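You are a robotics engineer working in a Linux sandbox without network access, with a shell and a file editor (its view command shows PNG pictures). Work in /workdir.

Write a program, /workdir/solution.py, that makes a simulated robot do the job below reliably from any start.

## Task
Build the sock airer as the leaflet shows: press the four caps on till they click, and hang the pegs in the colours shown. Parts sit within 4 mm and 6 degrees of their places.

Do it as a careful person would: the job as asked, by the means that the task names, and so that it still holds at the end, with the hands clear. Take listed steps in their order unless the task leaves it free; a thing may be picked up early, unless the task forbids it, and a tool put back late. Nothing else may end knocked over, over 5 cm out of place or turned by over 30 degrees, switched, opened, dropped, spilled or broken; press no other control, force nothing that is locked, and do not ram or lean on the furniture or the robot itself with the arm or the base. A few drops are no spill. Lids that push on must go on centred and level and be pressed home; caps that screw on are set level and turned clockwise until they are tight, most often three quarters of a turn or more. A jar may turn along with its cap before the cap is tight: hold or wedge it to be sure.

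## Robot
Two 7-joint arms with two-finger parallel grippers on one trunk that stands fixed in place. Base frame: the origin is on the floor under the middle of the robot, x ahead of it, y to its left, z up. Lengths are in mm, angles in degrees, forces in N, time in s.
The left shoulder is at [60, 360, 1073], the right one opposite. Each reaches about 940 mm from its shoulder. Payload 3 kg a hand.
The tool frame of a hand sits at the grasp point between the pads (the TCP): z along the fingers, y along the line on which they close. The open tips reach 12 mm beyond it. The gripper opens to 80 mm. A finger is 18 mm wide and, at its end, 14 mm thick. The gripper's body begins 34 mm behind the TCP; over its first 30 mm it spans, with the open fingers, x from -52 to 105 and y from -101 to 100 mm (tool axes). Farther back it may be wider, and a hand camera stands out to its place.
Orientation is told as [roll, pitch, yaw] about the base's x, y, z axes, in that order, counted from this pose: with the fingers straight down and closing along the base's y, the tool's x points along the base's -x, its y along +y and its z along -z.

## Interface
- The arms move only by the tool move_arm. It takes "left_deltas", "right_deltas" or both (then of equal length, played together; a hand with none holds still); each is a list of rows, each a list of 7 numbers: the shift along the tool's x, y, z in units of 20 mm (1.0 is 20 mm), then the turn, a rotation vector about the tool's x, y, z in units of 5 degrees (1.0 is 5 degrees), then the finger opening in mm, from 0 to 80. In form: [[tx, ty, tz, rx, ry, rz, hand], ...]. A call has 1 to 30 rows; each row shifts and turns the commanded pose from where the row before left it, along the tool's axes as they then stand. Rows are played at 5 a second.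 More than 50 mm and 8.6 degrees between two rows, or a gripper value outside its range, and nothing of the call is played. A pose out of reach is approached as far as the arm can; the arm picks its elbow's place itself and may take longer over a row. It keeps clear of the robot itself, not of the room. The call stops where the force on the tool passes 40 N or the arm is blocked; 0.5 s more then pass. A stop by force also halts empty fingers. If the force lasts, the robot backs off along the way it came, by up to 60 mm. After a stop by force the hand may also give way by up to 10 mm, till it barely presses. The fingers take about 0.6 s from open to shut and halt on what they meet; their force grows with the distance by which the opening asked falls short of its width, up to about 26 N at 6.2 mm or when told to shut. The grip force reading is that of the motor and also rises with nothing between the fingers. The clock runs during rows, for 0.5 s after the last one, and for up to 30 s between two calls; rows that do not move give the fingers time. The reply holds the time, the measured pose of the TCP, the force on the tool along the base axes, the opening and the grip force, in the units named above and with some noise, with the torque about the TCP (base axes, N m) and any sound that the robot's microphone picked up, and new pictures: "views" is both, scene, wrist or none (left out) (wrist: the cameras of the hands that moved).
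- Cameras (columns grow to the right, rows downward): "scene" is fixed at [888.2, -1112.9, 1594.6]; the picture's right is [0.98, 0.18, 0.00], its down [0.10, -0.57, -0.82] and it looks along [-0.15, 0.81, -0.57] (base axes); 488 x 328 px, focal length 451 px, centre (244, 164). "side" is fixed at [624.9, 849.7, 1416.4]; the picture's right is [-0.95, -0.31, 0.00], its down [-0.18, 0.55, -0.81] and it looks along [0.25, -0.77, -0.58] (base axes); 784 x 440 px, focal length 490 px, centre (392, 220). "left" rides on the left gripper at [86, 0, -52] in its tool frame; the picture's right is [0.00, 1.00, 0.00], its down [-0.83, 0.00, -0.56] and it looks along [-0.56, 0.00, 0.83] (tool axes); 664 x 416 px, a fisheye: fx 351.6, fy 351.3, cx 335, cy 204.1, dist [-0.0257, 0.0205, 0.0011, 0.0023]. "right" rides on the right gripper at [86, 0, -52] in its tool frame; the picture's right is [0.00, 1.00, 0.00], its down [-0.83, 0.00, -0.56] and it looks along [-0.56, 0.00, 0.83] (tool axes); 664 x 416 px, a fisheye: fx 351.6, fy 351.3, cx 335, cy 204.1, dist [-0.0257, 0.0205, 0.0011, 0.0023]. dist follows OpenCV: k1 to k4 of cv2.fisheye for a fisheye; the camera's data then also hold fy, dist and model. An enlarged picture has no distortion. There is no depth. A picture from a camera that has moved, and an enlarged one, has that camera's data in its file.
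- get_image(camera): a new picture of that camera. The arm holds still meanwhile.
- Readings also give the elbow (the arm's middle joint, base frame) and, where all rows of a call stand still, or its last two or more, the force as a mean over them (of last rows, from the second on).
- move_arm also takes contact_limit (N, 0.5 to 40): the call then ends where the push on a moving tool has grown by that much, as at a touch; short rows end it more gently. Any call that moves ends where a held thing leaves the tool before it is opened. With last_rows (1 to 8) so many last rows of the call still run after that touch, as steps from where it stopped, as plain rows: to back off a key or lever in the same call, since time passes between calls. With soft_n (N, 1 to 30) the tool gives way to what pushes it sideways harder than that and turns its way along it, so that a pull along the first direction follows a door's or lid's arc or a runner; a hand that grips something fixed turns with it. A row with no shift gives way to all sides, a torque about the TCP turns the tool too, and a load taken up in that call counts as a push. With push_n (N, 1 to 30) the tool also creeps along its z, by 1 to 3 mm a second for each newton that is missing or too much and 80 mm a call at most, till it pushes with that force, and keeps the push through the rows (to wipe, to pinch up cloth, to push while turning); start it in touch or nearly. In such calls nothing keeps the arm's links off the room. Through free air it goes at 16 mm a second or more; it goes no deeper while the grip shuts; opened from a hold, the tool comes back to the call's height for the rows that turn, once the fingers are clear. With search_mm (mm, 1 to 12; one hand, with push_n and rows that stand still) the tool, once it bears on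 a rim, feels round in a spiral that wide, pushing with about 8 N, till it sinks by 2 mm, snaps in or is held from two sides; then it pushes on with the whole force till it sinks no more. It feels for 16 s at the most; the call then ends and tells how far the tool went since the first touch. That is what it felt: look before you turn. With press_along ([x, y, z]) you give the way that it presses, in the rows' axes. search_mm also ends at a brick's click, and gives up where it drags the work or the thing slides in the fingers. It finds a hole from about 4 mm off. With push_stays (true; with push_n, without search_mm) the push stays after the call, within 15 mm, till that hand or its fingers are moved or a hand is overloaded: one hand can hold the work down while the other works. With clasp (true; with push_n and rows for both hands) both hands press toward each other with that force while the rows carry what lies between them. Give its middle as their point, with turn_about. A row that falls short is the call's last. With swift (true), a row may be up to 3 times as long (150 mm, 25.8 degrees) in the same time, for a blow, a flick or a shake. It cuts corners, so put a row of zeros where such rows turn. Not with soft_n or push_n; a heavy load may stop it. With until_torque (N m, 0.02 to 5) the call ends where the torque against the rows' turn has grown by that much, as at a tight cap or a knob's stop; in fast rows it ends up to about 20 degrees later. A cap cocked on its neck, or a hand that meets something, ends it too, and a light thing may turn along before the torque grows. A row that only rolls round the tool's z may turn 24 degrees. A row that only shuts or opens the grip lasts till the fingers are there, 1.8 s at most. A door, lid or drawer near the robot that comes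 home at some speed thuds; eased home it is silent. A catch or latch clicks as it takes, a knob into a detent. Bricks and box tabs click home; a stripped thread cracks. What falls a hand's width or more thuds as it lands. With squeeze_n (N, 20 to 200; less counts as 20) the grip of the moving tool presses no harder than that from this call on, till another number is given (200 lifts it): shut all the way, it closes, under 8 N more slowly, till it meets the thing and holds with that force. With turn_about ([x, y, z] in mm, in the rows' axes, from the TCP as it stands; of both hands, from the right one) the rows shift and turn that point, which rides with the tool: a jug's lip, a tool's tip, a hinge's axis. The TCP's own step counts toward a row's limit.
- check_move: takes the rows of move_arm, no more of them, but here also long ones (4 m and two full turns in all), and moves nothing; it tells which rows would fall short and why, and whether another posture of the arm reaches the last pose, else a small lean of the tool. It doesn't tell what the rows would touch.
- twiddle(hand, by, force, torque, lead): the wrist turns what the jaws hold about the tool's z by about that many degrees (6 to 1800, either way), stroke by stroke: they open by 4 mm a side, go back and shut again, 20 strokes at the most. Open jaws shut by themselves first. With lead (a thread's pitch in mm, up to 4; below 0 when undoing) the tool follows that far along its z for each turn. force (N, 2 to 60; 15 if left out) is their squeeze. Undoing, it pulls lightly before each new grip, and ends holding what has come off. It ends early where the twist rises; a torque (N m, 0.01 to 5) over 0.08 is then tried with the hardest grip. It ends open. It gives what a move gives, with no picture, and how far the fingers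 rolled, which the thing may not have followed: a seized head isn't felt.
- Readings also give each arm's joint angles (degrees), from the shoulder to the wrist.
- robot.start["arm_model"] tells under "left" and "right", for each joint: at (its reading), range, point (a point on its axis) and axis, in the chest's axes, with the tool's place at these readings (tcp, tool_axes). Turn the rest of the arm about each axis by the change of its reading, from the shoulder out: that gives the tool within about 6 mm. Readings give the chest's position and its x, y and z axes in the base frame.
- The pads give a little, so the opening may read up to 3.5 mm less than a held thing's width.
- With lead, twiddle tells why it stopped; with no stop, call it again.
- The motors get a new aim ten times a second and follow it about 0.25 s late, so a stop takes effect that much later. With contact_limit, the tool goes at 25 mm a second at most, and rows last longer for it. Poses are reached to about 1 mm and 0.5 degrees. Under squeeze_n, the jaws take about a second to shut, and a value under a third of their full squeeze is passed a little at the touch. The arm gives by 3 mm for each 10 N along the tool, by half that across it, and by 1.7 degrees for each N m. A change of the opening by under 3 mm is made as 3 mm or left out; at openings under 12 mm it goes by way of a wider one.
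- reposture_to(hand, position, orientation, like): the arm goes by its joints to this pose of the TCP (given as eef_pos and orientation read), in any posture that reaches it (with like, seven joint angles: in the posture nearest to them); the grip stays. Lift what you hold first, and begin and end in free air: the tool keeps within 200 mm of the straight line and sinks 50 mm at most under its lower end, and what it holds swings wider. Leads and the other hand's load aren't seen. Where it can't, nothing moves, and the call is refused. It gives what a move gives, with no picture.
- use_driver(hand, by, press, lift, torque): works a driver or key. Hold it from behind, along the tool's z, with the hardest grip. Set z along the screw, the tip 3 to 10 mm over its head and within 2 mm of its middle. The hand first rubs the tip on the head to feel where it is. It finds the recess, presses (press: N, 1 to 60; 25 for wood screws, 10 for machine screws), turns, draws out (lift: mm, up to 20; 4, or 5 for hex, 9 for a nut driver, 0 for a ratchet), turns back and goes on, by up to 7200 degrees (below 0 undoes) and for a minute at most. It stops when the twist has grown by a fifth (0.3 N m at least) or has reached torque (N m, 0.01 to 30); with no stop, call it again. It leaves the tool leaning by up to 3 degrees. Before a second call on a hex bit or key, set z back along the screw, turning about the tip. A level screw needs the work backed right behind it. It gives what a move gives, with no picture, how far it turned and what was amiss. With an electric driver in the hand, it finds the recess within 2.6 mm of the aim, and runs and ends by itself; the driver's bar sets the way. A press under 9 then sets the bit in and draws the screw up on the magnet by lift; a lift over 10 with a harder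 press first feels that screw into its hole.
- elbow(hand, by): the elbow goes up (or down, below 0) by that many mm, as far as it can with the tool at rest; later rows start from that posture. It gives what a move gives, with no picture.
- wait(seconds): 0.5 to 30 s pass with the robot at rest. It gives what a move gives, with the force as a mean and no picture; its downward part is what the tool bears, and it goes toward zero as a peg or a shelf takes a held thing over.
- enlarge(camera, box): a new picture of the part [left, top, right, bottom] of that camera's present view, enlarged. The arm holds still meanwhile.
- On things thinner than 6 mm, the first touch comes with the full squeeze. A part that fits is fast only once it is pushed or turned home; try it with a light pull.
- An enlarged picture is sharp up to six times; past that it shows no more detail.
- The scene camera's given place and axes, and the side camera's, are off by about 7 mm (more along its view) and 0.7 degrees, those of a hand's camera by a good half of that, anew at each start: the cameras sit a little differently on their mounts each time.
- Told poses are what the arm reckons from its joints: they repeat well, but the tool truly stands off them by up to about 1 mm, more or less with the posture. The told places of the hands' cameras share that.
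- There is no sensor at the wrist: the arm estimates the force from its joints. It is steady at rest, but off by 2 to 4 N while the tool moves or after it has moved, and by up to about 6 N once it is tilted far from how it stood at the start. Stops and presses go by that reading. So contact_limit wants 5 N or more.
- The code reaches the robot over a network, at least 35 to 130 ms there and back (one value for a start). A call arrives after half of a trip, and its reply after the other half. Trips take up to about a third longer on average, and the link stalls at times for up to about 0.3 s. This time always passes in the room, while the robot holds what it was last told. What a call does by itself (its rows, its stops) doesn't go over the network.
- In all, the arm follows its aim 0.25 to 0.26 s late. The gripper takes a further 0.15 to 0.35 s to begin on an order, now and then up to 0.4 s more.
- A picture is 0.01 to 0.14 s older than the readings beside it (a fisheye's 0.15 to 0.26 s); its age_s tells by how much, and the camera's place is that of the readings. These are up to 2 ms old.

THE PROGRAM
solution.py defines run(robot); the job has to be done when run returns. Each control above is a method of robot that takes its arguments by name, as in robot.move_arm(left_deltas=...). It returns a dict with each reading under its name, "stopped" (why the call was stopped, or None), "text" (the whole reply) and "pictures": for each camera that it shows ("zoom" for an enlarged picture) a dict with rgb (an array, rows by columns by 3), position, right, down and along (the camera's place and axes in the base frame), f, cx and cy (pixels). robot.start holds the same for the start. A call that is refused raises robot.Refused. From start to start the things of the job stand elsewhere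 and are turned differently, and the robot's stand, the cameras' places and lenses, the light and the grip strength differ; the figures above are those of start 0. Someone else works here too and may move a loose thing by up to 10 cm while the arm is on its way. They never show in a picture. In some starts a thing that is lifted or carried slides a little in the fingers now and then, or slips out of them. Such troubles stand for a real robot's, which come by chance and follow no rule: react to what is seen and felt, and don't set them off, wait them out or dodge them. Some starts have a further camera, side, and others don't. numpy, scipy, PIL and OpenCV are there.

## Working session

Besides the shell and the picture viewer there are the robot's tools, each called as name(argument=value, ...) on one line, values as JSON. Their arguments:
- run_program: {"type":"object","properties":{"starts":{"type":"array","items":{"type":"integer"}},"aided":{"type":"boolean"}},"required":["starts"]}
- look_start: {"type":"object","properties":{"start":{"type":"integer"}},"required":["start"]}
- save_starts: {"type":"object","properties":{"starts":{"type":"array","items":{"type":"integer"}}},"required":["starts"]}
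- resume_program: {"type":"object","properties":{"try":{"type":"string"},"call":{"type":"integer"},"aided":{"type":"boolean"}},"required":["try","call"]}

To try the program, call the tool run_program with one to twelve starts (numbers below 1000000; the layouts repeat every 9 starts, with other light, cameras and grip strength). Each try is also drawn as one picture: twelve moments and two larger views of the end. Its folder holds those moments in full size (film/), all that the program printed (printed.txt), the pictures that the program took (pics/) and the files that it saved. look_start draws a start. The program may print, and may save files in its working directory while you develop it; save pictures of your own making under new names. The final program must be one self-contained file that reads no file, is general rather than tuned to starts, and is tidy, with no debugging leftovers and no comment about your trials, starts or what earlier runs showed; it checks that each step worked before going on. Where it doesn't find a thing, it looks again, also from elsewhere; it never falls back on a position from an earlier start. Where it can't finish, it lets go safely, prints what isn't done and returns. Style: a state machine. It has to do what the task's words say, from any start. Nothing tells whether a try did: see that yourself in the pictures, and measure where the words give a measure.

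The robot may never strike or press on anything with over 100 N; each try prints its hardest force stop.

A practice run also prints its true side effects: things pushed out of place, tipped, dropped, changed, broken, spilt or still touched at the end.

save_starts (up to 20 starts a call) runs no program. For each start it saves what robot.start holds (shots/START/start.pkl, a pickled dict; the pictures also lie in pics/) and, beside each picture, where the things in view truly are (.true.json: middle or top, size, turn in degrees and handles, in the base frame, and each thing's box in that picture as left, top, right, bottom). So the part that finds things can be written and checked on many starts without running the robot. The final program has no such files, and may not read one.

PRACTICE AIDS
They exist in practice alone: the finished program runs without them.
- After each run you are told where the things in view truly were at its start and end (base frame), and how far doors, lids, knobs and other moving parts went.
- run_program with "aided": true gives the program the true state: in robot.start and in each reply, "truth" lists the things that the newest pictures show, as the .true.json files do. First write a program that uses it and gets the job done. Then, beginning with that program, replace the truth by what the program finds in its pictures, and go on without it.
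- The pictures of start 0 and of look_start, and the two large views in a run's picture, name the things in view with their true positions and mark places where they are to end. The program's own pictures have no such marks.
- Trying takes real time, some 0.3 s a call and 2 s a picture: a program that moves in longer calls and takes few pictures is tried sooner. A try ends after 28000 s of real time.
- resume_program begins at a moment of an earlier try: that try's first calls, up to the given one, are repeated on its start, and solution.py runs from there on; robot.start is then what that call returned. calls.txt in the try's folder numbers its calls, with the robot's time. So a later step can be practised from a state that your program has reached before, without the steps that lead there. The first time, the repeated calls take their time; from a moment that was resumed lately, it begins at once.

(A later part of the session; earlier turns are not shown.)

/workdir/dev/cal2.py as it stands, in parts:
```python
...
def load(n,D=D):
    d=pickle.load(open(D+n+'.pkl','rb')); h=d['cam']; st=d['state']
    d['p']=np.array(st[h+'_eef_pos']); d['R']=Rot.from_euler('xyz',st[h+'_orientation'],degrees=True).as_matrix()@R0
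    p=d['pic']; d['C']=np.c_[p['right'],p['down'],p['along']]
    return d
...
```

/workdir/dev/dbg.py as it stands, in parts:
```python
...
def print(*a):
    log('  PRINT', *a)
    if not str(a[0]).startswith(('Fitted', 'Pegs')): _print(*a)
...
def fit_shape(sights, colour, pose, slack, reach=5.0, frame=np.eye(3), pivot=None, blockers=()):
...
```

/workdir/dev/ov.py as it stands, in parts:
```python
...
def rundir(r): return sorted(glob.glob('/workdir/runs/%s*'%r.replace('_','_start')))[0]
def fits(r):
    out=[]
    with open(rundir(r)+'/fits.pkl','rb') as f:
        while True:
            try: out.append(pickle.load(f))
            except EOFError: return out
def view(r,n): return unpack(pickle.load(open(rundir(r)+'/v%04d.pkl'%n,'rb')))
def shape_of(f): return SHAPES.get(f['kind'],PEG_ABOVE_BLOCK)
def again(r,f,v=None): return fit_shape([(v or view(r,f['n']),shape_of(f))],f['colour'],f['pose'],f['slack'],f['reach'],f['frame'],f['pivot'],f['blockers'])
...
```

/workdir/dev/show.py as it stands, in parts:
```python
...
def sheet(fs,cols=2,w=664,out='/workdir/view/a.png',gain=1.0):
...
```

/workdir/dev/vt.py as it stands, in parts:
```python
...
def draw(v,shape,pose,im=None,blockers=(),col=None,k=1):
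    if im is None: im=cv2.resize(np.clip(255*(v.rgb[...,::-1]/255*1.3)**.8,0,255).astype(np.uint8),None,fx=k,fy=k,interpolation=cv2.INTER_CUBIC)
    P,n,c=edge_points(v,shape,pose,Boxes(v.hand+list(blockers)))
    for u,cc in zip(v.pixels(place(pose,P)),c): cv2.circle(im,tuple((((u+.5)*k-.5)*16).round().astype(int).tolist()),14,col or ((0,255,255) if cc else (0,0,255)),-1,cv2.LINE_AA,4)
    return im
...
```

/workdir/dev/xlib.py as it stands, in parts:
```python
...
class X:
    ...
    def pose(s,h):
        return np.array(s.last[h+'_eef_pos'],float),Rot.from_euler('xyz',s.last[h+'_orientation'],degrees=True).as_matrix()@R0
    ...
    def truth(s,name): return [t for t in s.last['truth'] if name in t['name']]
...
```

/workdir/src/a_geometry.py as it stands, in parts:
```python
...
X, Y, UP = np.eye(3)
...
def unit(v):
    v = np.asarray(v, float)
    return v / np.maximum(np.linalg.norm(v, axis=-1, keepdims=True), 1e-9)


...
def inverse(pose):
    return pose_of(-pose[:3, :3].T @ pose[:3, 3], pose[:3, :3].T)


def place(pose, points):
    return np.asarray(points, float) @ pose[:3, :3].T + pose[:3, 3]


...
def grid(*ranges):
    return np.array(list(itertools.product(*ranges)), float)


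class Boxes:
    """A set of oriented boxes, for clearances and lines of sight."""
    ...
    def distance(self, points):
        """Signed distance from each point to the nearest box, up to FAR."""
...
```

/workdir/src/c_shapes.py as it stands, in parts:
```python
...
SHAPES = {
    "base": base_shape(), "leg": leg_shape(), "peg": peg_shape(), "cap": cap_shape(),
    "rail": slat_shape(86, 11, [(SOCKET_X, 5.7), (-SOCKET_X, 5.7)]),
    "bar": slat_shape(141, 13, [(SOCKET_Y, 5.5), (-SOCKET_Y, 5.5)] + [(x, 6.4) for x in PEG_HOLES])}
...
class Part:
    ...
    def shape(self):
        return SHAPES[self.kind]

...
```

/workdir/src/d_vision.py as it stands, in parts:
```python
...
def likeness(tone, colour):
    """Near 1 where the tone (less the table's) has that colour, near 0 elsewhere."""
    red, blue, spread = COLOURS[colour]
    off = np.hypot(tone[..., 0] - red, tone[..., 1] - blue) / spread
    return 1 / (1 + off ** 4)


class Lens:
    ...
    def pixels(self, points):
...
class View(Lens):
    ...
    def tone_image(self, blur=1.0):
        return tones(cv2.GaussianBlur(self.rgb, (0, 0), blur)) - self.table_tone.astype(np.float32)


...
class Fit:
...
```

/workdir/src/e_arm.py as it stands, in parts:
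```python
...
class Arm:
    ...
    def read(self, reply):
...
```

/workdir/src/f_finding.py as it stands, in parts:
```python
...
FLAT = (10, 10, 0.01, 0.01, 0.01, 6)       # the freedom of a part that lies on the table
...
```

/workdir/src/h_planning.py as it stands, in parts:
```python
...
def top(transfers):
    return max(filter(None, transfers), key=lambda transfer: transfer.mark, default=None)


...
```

View /workdir/view/a.png

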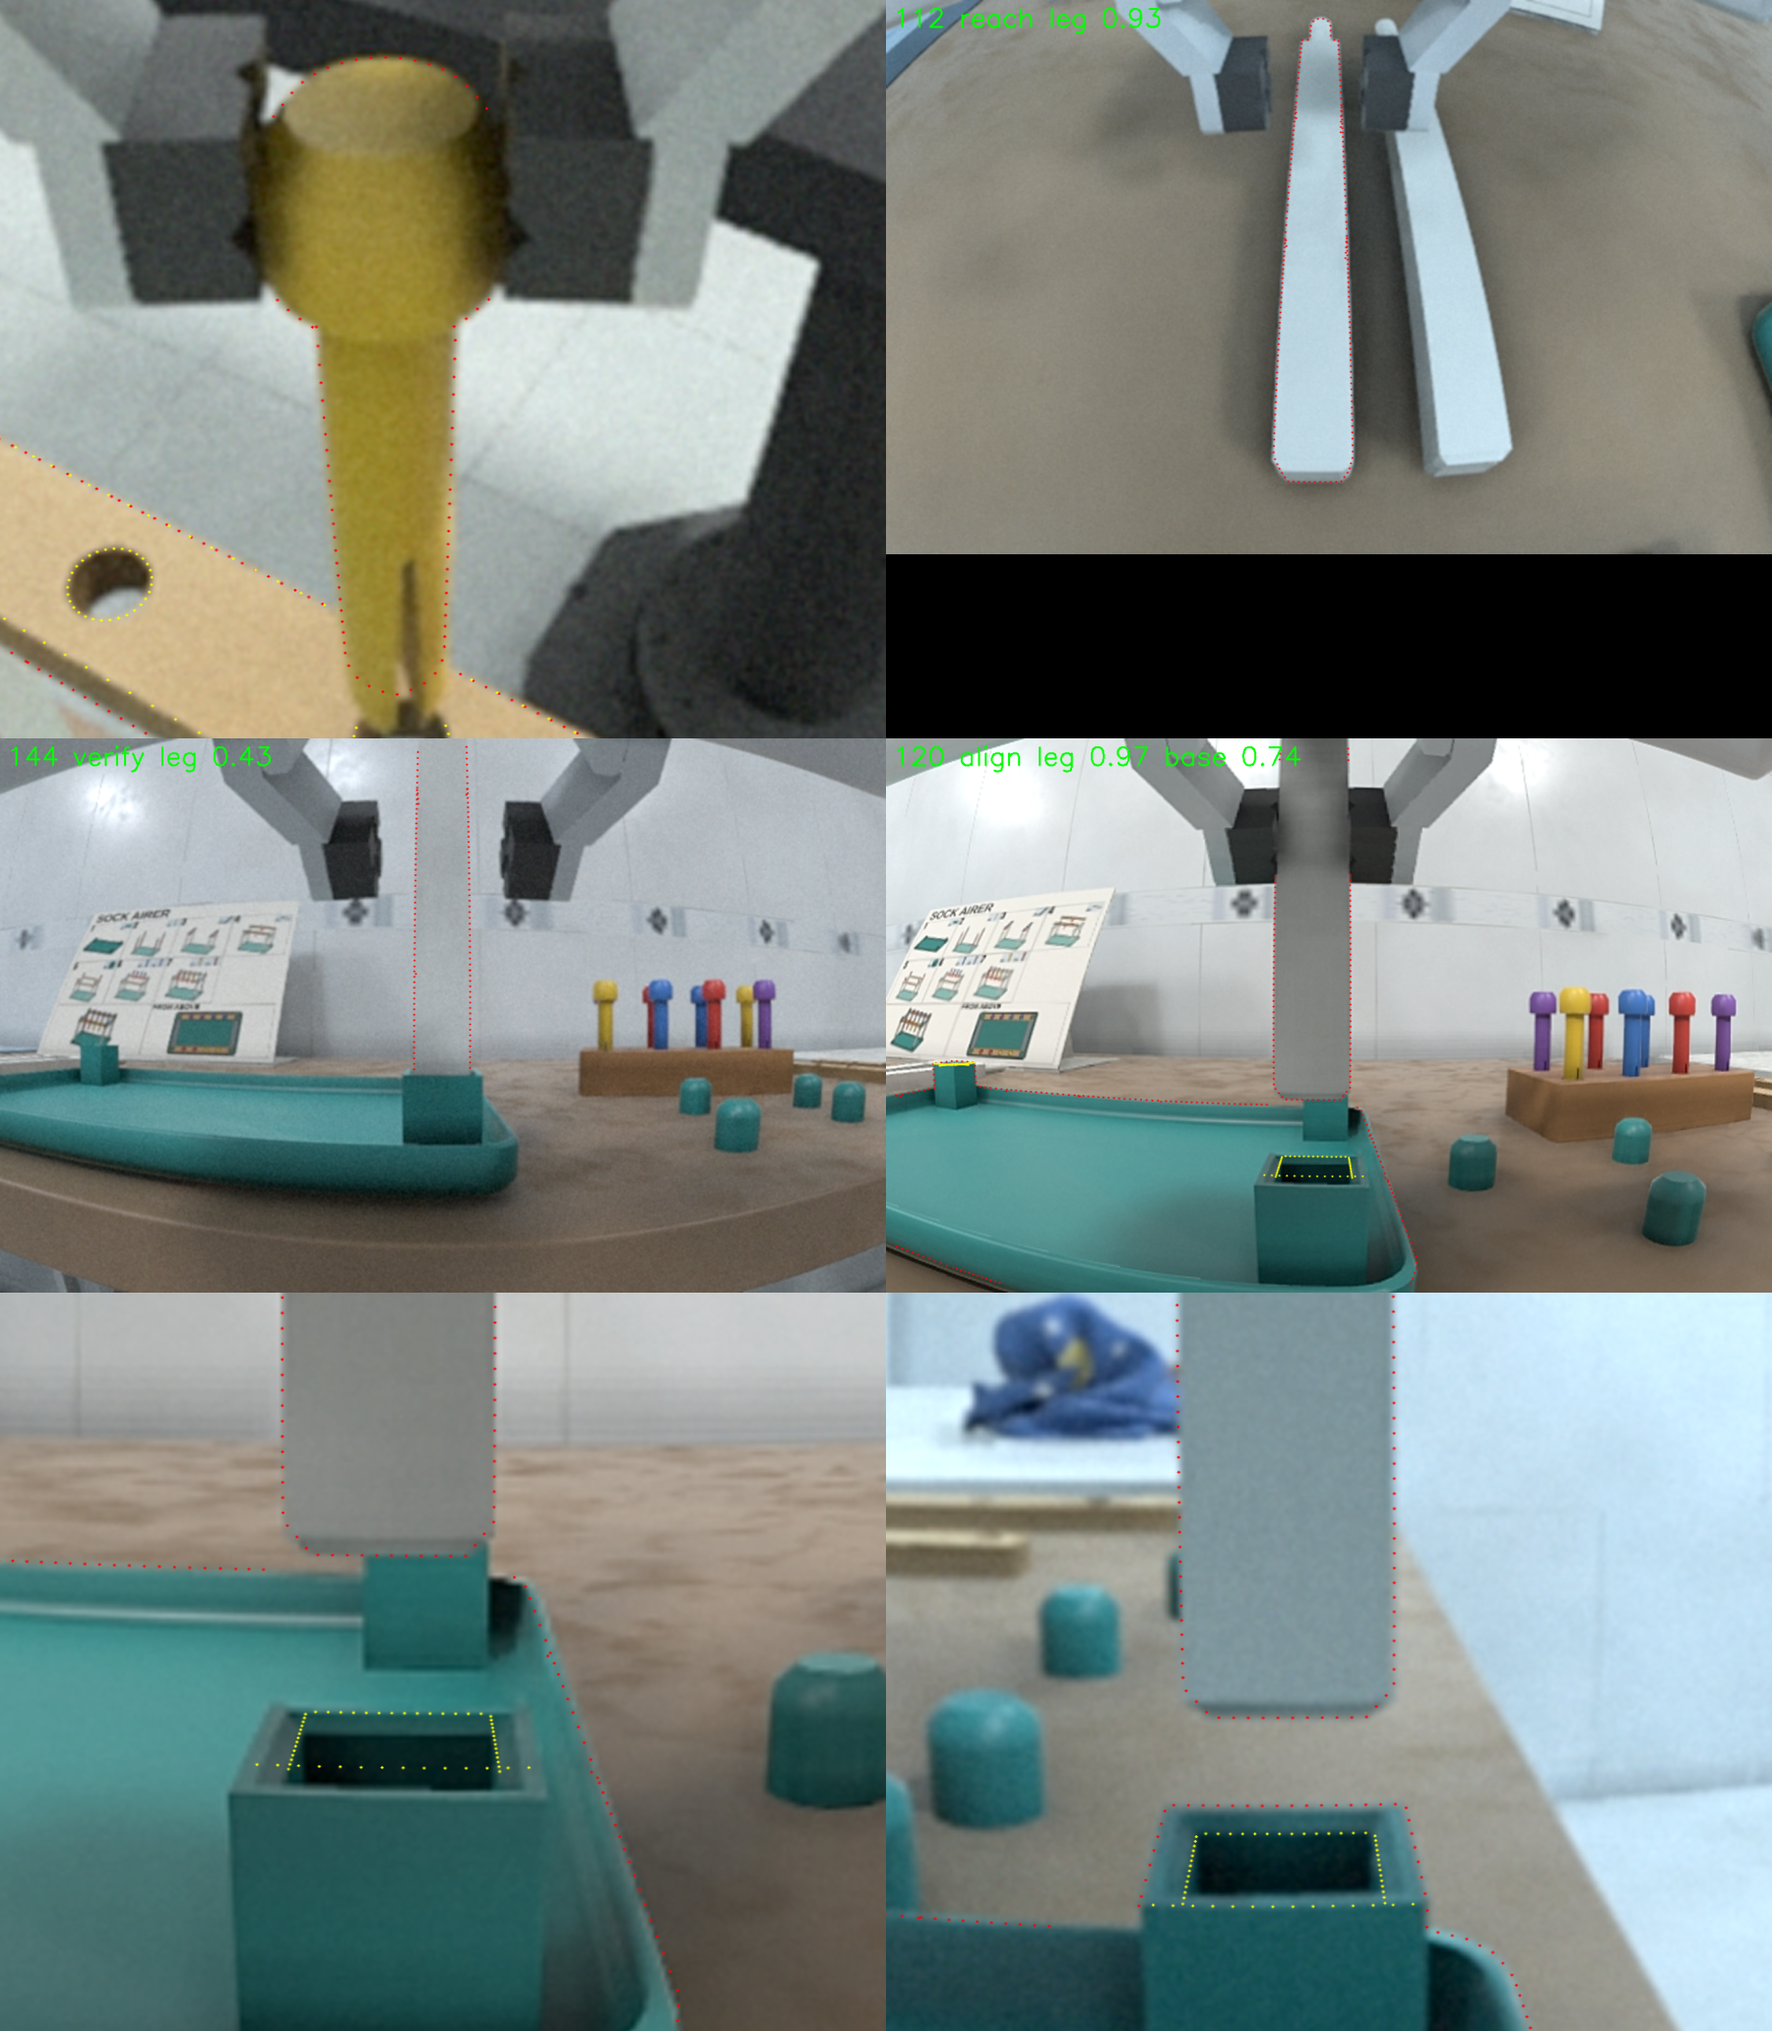

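```bash
cd /workdir/dev; cat > t3.py <<'E'
exec(open('/workdir/dev/ov.py').read().split("if __name__")[0])
LAY=pickle.load(open('layouts.pkl','rb'))
def dense(p):
    return np.vstack([place(p.pose@pose,grid(*[np.linspace(-h,h,max(2,int(h)+1)) for h in half])) for pose,half in p.shape.boxes])
for k in range(9):
    L=LAY[k]; P=[Part(*p) for p in L['loose'] if p[0]!='peg']+[Part(*L['base'])]; out=[]
    for a,b in itertools.combinations(P,2):
        d=Boxes(a.boxes).distance(dense(b)).min()
        if d<24: out.append('%s-%s %.0f'%(a.kind,b.kind,d))
    print(k,out)
def truths(r):
    out={}
    with open(rundir(r)+'/truth.pkl','rb') as f:
        while True:
            try: n,t,T=pickle.load(f); out[n]=T
            except EOFError: return out
T=truths('017_5'); n=max(T)
for t in T[n]:
    if 'red' in t['name'] or 'base' in t['name']: print(t)
ims=[]
for r in ('016','017_2','017_5'):
    seen=set()
    for f in fits(r):
        if f['kind']=='peg' and f['state']=='align' and f['n'] not in seen and f['n']-2 not in seen:
            seen.add(f['n']); v=view(r,f['n']); k=5
            im=draw(v,SHAPES['peg'],f['pose'],None,[],k=k); u=v.pixels(f['pose'][:3,3]).astype(int)
            ims.append(im[(u[1]-25)*k:(u[1]+35)*k,(u[0]-24)*k:(u[0]+24)*k][::-1,::-1].copy())
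sheet(ims[:24],8,220)
E
python3 t3.py
```

```text
0 ['leg-base 24', 'leg-leg 21', 'leg-leg 16', 'leg-rail 22', 'bar-base 23']
1 ['cap-bar 20', 'leg-leg 20', 'leg-leg 22', 'leg-rail 23', 'bar-bar 14', 'bar-base 23']
2 ['leg-base 23', 'rail-rail 21', 'bar-bar 19', 'bar-base 18']
3 ['cap-cap 23', 'cap-bar 16', 'leg-leg 16', 'rail-rail 19']
4 ['cap-cap 23', 'leg-leg 17', 'leg-leg 17', 'bar-bar 16', 'bar-base 14']
5 ['leg-leg 19', 'bar-bar 20']
6 ['leg-leg 18', 'bar-bar 18']
7 ['leg-leg 15', 'bar-base 22']
8 ['leg-base 17', 'rail-rail 20', 'bar-bar 22']
{'name': 'teal airer base', 'centre': [687.0, -2.0, 758.0], 'size': [300.0, 190.0, 36.0], 'yaw': -90.0, 'tilt': 0, 'foot_top_z': [740.0, 776.0]}
{'name': 'red dolly peg', 'centre': [613.0, 24.0, 918.0], 'size': [20.0, 20.0, 83.0], 'yaw': -116.0, 'tilt': 0, 'foot_top_z': [876.0, 959.0]}
{'name': 'red dolly peg', 'centre': [614.0, 74.0, 918.0], 'size': [20.0, 20.0, 83.0], 'yaw': -70.0, 'tilt': 0, 'foot_top_z': [876.0, 959.0]}
```

View /workdir/view/a.png

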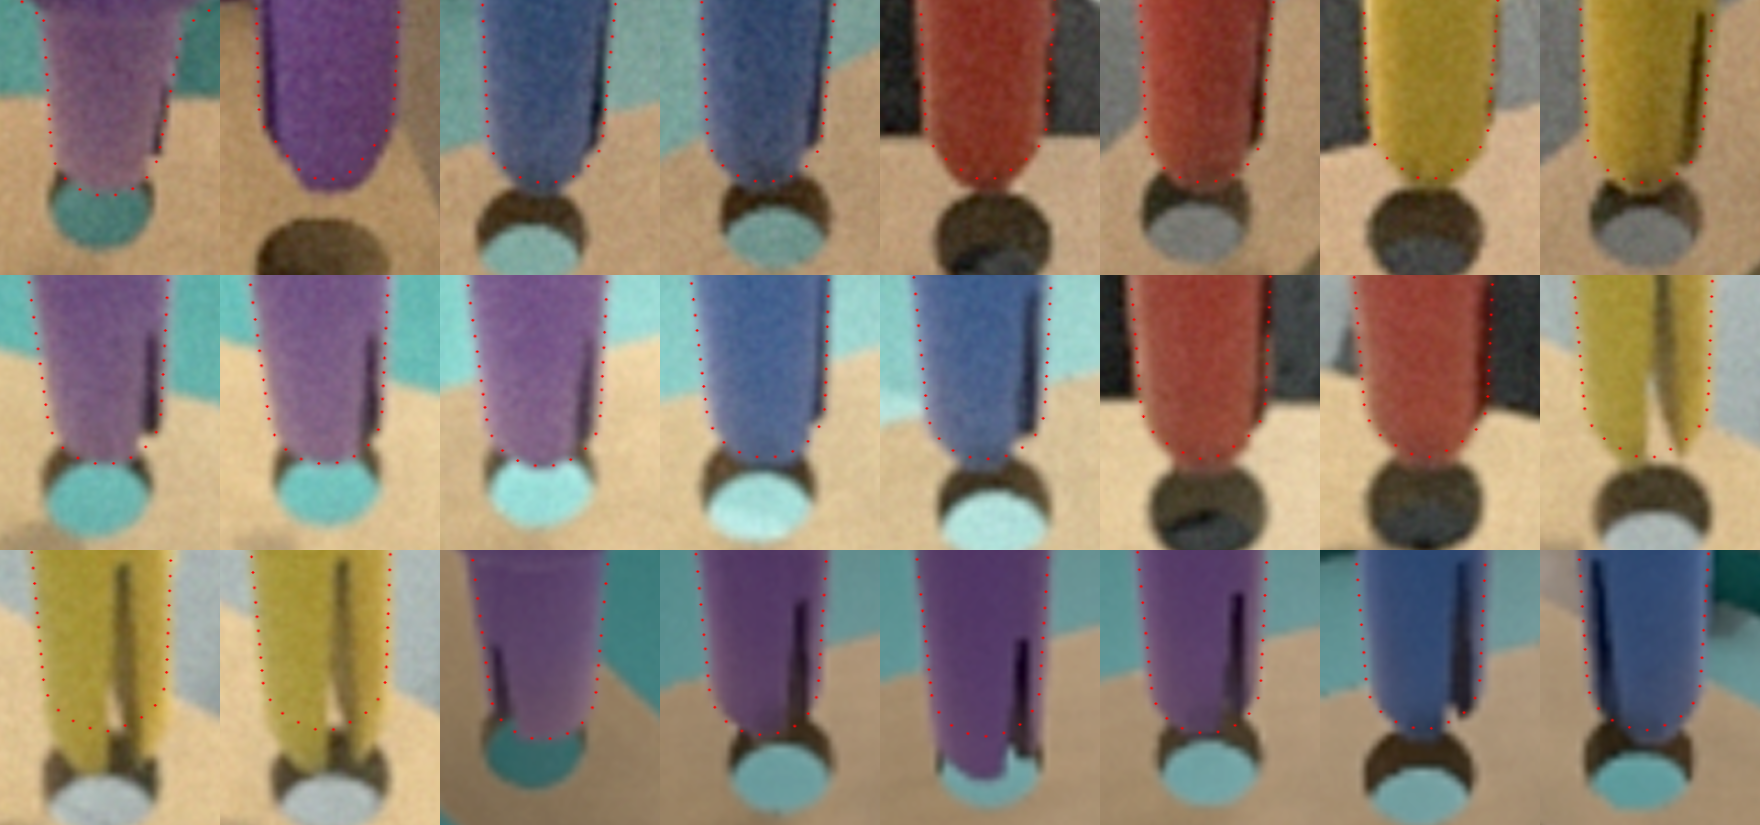

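```bash
cd /workdir/dev; cat >> ov.py <<'E'
E
python3 - <<'E'
f='/workdir/dev/ov.py'; s=open(f).read()
s=s.replace("def shape_of(f)","""def truths(r):
    out={}
    with open(rundir(r)+'/truth.pkl','rb') as f:
        while True:
            try: n,t,T=pickle.load(f); out[n]=T
            except EOFError: return out
def shape_of(f)""")
open(f,'w').write(s)
E
cat > t4.py <<'E'
exec(open('/workdir/dev/ov.py').read().split("if __name__")[0])
f=[f for f in fits('017_2') if f['n']==472 and f['kind']=='peg'][0]; v=view('017_2',472)
u=v.pixels(f['pose'][:3,3]); T=v.tone_image()
for d in ((6,8),(0,5),(20,0),(-20,0),(0,-6)): t=T[int(u[1]+d[1]),int(u[0]+d[0])]; print(d,t,likeness(t,'yellow'))
for r in ('017_2','017_4','017_5','017_6','017_7'):
    TR=truths(r); last=None
    for f in fits(r):
        if f['kind']=='base' and f['state']=='align':
            v=view(r,f['n']); piv=f['pivot']; loc=place(inverse(f['pose']),piv)
            legs=[np.array(t['centre']) for n in TR if n>f['n'] for t in TR[n] if 'leg' in t['name'] and abs(t['centre'][2]-852)<2 and np.linalg.norm(np.array(t['centre'])[:2]-piv[:2])<20]
            true=legs[0] if legs else np.array([614,-131,0])
            d=unit((piv-v.eye)*(1,1,0)); fr=np.c_[d,np.cross(UP,d),UP]; top=piv+30*UP; loc=place(inverse(f['pose']),top)
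            out=[]
            for sl in (None,FLAT,(5,5,2,.01,.01,2),(5,5,2,1,1,2),(.01,5,2,1,1,2)):
                ft=Fit(f['pose']) if sl is None else fit_shape([(v,SHAPES['base'])],'teal',f['pose'],sl,4,fr,top,f['blockers'])
                e=(place(ft.pose,loc)-true)@fr; out.append('%5.1f %4.1f z%4.1f s%.2f'%(e[0],e[1],place(ft.pose,loc)[2]-top[2],ft.support))
            print(r,f['n'],' | '.join(out))
E
python3 t4.py
```

```text
(6, 8) [ 0.   -0.84  0.04] 0.97918075
(0, 5) [ 0.01 -0.33  0.15] 0.25299507
(20, 0) [ 0.01 -0.08  0.37] 0.09384454
(-20, 0) [-0.16  0.16  0.3 ] 0.03872632
(0, -6) [ 0.01 -0.21 -0.07] 0.15634692
017_2 84  -0.1  0.4 z 0.0 s0.00 |   0.4  0.7 z-0.0 s0.80 |   2.9  0.7 z-1.6 s0.80 |   2.6  0.7 z-1.6 s0.79 |  -0.1  0.7 z 0.2 s0.79
017_2 86   0.4  0.7 z-0.0 s0.00 |  -0.3  0.6 z-0.0 s0.86 |   1.7  0.7 z-1.4 s0.89 |   1.6  0.6 z-1.3 s0.90 |   0.4  0.6 z-0.6 s0.87
017_2 116  -0.8 -0.3 z 0.0 s0.00 |   0.4 -0.3 z-0.0 s0.76 |   1.1 -0.3 z-0.5 s0.77 |   2.0 -0.2 z-1.2 s0.82 |  -0.8 -0.4 z 0.5 s0.78
017_2 146  -0.7 -0.6 z-0.0 s0.00 |  -0.1 -0.6 z 0.0 s0.89 |  -0.1 -0.6 z 0.0 s0.89 |   0.8 -0.1 z-0.7 s0.93 |  -0.7 -0.4 z 0.4 s0.91
017_2 172   0.3 -1.5 z-0.0 s0.00 |   0.2 -0.5 z 0.0 s0.86 |  -0.1 -0.4 z 0.2 s0.88 |   0.3 -0.6 z 0.0 s0.85 |   0.3 -0.5 z 0.0 s0.85
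017_2 180   0.2 -0.5 z-0.0 s0.00 |   0.2 -0.5 z-0.0 s0.84 |   0.2 -0.5 z 0.0 s0.85 |   0.2 -0.5 z 0.0 s0.85 |   0.2 -0.5 z 0.0 s0.85
017_2 188   0.2 -0.5 z-0.0 s0.00 |   0.1 -0.3 z 0.0 s0.81 |  -0.2 -0.2 z 0.2 s0.83 |  -0.1 -0.3 z 0.1 s0.82 |   0.2 -0.4 z-0.0 s0.83
017_4 70  -1.9 -0.9 z-0.0 s0.00 |  -0.9 -0.5 z-0.0 s0.89 |   2.8 -0.5 z-2.1 s0.93 |   2.6 -0.5 z-2.2 s0.94 |  -1.9 -0.5 z 0.4 s0.84
017_4 102  -2.8  0.1 z-0.0 s0.00 |  -0.7  0.8 z-0.0 s0.72 |   1.3  0.9 z-1.1 s0.70 |   1.5  0.8 z-1.2 s0.79 |  -2.8  1.1 z 0.7 s0.61
017_5 76  -0.9  0.5 z 0.0 s0.00 |   0.9 -0.0 z-0.0 s0.82 |   3.9  0.2 z-1.9 s0.80 |   3.4  0.3 z-1.9 s0.88 |  -0.9  0.1 z 0.9 s0.78
017_5 105  -0.7 -0.1 z 0.0 s0.00 |   0.4 -0.5 z-0.0 s0.76 |   0.4 -0.5 z-0.0 s0.78 |   0.8 -0.5 z-0.3 s0.82 |  -0.7 -0.4 z 0.5 s0.82
017_5 107   0.4 -0.5 z-0.0 s0.00 |   0.4 -0.3 z-0.0 s0.74 |   0.6 -0.3 z-0.1 s0.74 |   1.1 -0.3 z-0.7 s0.76 |   0.4 -0.3 z-0.3 s0.75
017_5 133  -1.4 -2.1 z-0.0 s0.00 |   1.1 -0.2 z 0.0 s0.73 |   0.0 -0.3 z 0.6 s0.87 |   0.6 -0.1 z 0.3 s0.87 |  -1.4 -0.4 z 1.4 s0.80
017_5 135   1.1 -0.2 z-0.0 s0.00 |   0.6 -0.1 z 0.0 s0.72 |  -0.4 -0.3 z 0.6 s0.83 |   0.8  0.3 z-0.1 s0.83 |   1.1  0.4 z-0.3 s0.82
017_5 143   0.6 -0.1 z-0.0 s0.00 |   0.6 -0.1 z 0.0 s0.78 |  -0.2 -0.2 z 0.5 s0.84 |   0.6  0.4 z-0.0 s0.86 |   0.6  0.4 z-0.1 s0.86
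017_5 151   0.6 -0.1 z-0.0 s0.00 |   0.7 -0.1 z 0.0 s0.77 |  -0.0 -0.2 z 0.4 s0.84 |   0.6  0.3 z 0.1 s0.87 |   0.6  0.3 z 0.1 s0.87
017_5 183   0.7 -0.0 z-0.0 s0.00 |   0.6  0.5 z 0.0 s0.79 |   0.5  0.5 z 0.1 s0.79 |   0.2  0.5 z 0.3 s0.84 |   0.7  0.4 z 0.0 s0.83
017_5 185   0.6  0.5 z-0.0 s0.00 |   0.7  0.4 z-0.0 s0.81 |   1.1  0.4 z-0.2 s0.79 |   0.8  0.3 z-0.0 s0.83 |   0.6  0.4 z 0.1 s0.84
017_6 108  -0.0 -1.7 z-0.0 s0.00 |  -0.3 -0.5 z-0.0 s0.76 |   3.2 -0.3 z-2.2 s0.79 |   2.6 -0.2 z-2.1 s0.81 |  -0.0 -0.5 z-0.4 s0.77
017_6 110  -0.3 -0.5 z-0.0 s0.00 |  -0.7 -0.5 z-0.0 s0.81 |   3.1 -0.7 z-2.3 s0.79 |   2.2 -0.7 z-2.0 s0.80 |  -0.3 -0.6 z-0.4 s0.82
017_6 137  -0.7  0.5 z-0.0 s0.00 |   0.0 -0.4 z-0.0 s0.75 |   1.3 -0.5 z-0.4 s0.76 |   1.7 -0.6 z-0.6 s0.77 |  -0.7 -0.2 z 0.3 s0.69
017_6 139   0.0 -0.4 z-0.0 s0.00 |  -0.4 -0.5 z-0.0 s0.67 |   0.6 -0.7 z-0.3 s0.70 |   1.8 -0.8 z-0.8 s0.70 |   0.0 -0.6 z-0.2 s0.71
017_7 91   1.2  0.2 z-0.0 s0.00 |   0.8 -0.3 z-0.0 s0.84 |   3.0 -0.4 z-1.3 s0.84 |   2.5 -0.3 z-1.2 s0.83 |   1.2 -0.3 z-0.5 s0.83
017_7 93   0.8 -0.3 z-0.0 s0.00 |   0.7 -0.3 z-0.0 s0.85 |   2.7 -0.3 z-1.2 s0.87 |   2.2 -0.2 z-1.1 s0.88 |   0.8 -0.3 z-0.2 s0.85
017_7 118   0.7  1.1 z-0.0 s0.00 |   7.9  0.0 z-0.0 s0.52 |   1.4  1.1 z 1.7 s0.64 |   7.1 -0.2 z-0.1 s0.80 |   0.7  1.0 z 1.9 s0.78
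017_7 120   7.9 -0.2 z-0.0 s0.00 |   6.6 -0.4 z-0.0 s0.74 |   7.6 -0.5 z-0.4 s0.73 |   6.8 -0.5 z-0.0 s0.76 |   7.9 -0.5 z-0.4 s0.75
017_7 125   6.6 -0.5 z-0.0 s0.00 |   6.6 -0.5 z-0.0 s0.73 |   7.3 -0.5 z-0.2 s0.74 |   6.4 -0.6 z 0.1 s0.81 |   6.6 -0.6 z 0.1 s0.81
017_7 132   6.6 -0.5 z-0.0 s0.00 |   7.3 -0.5 z-0.0 s0.76 |   3.8 -0.2 z-0.2 s0.72 |   6.7 -0.6 z 0.2 s0.84 |   6.6 -0.6 z 0.2 s0.84
017_7 134   0.8  0.1 z-0.0 s0.00 |   4.2 -0.2 z 0.0 s0.68 |   4.1 -0.2 z 0.0 s0.67 |   2.7 -0.2 z-0.5 s0.76 |   0.8 -0.1 z-0.0 s0.76
017_7 136   4.1 -0.2 z-0.0 s0.00 |   6.8 -0.7 z-0.0 s0.72 |   7.7 -0.7 z-0.3 s0.73 |   6.4 -0.8 z 0.1 s0.79 |   4.1 -0.2 z 1.0 s0.75
```

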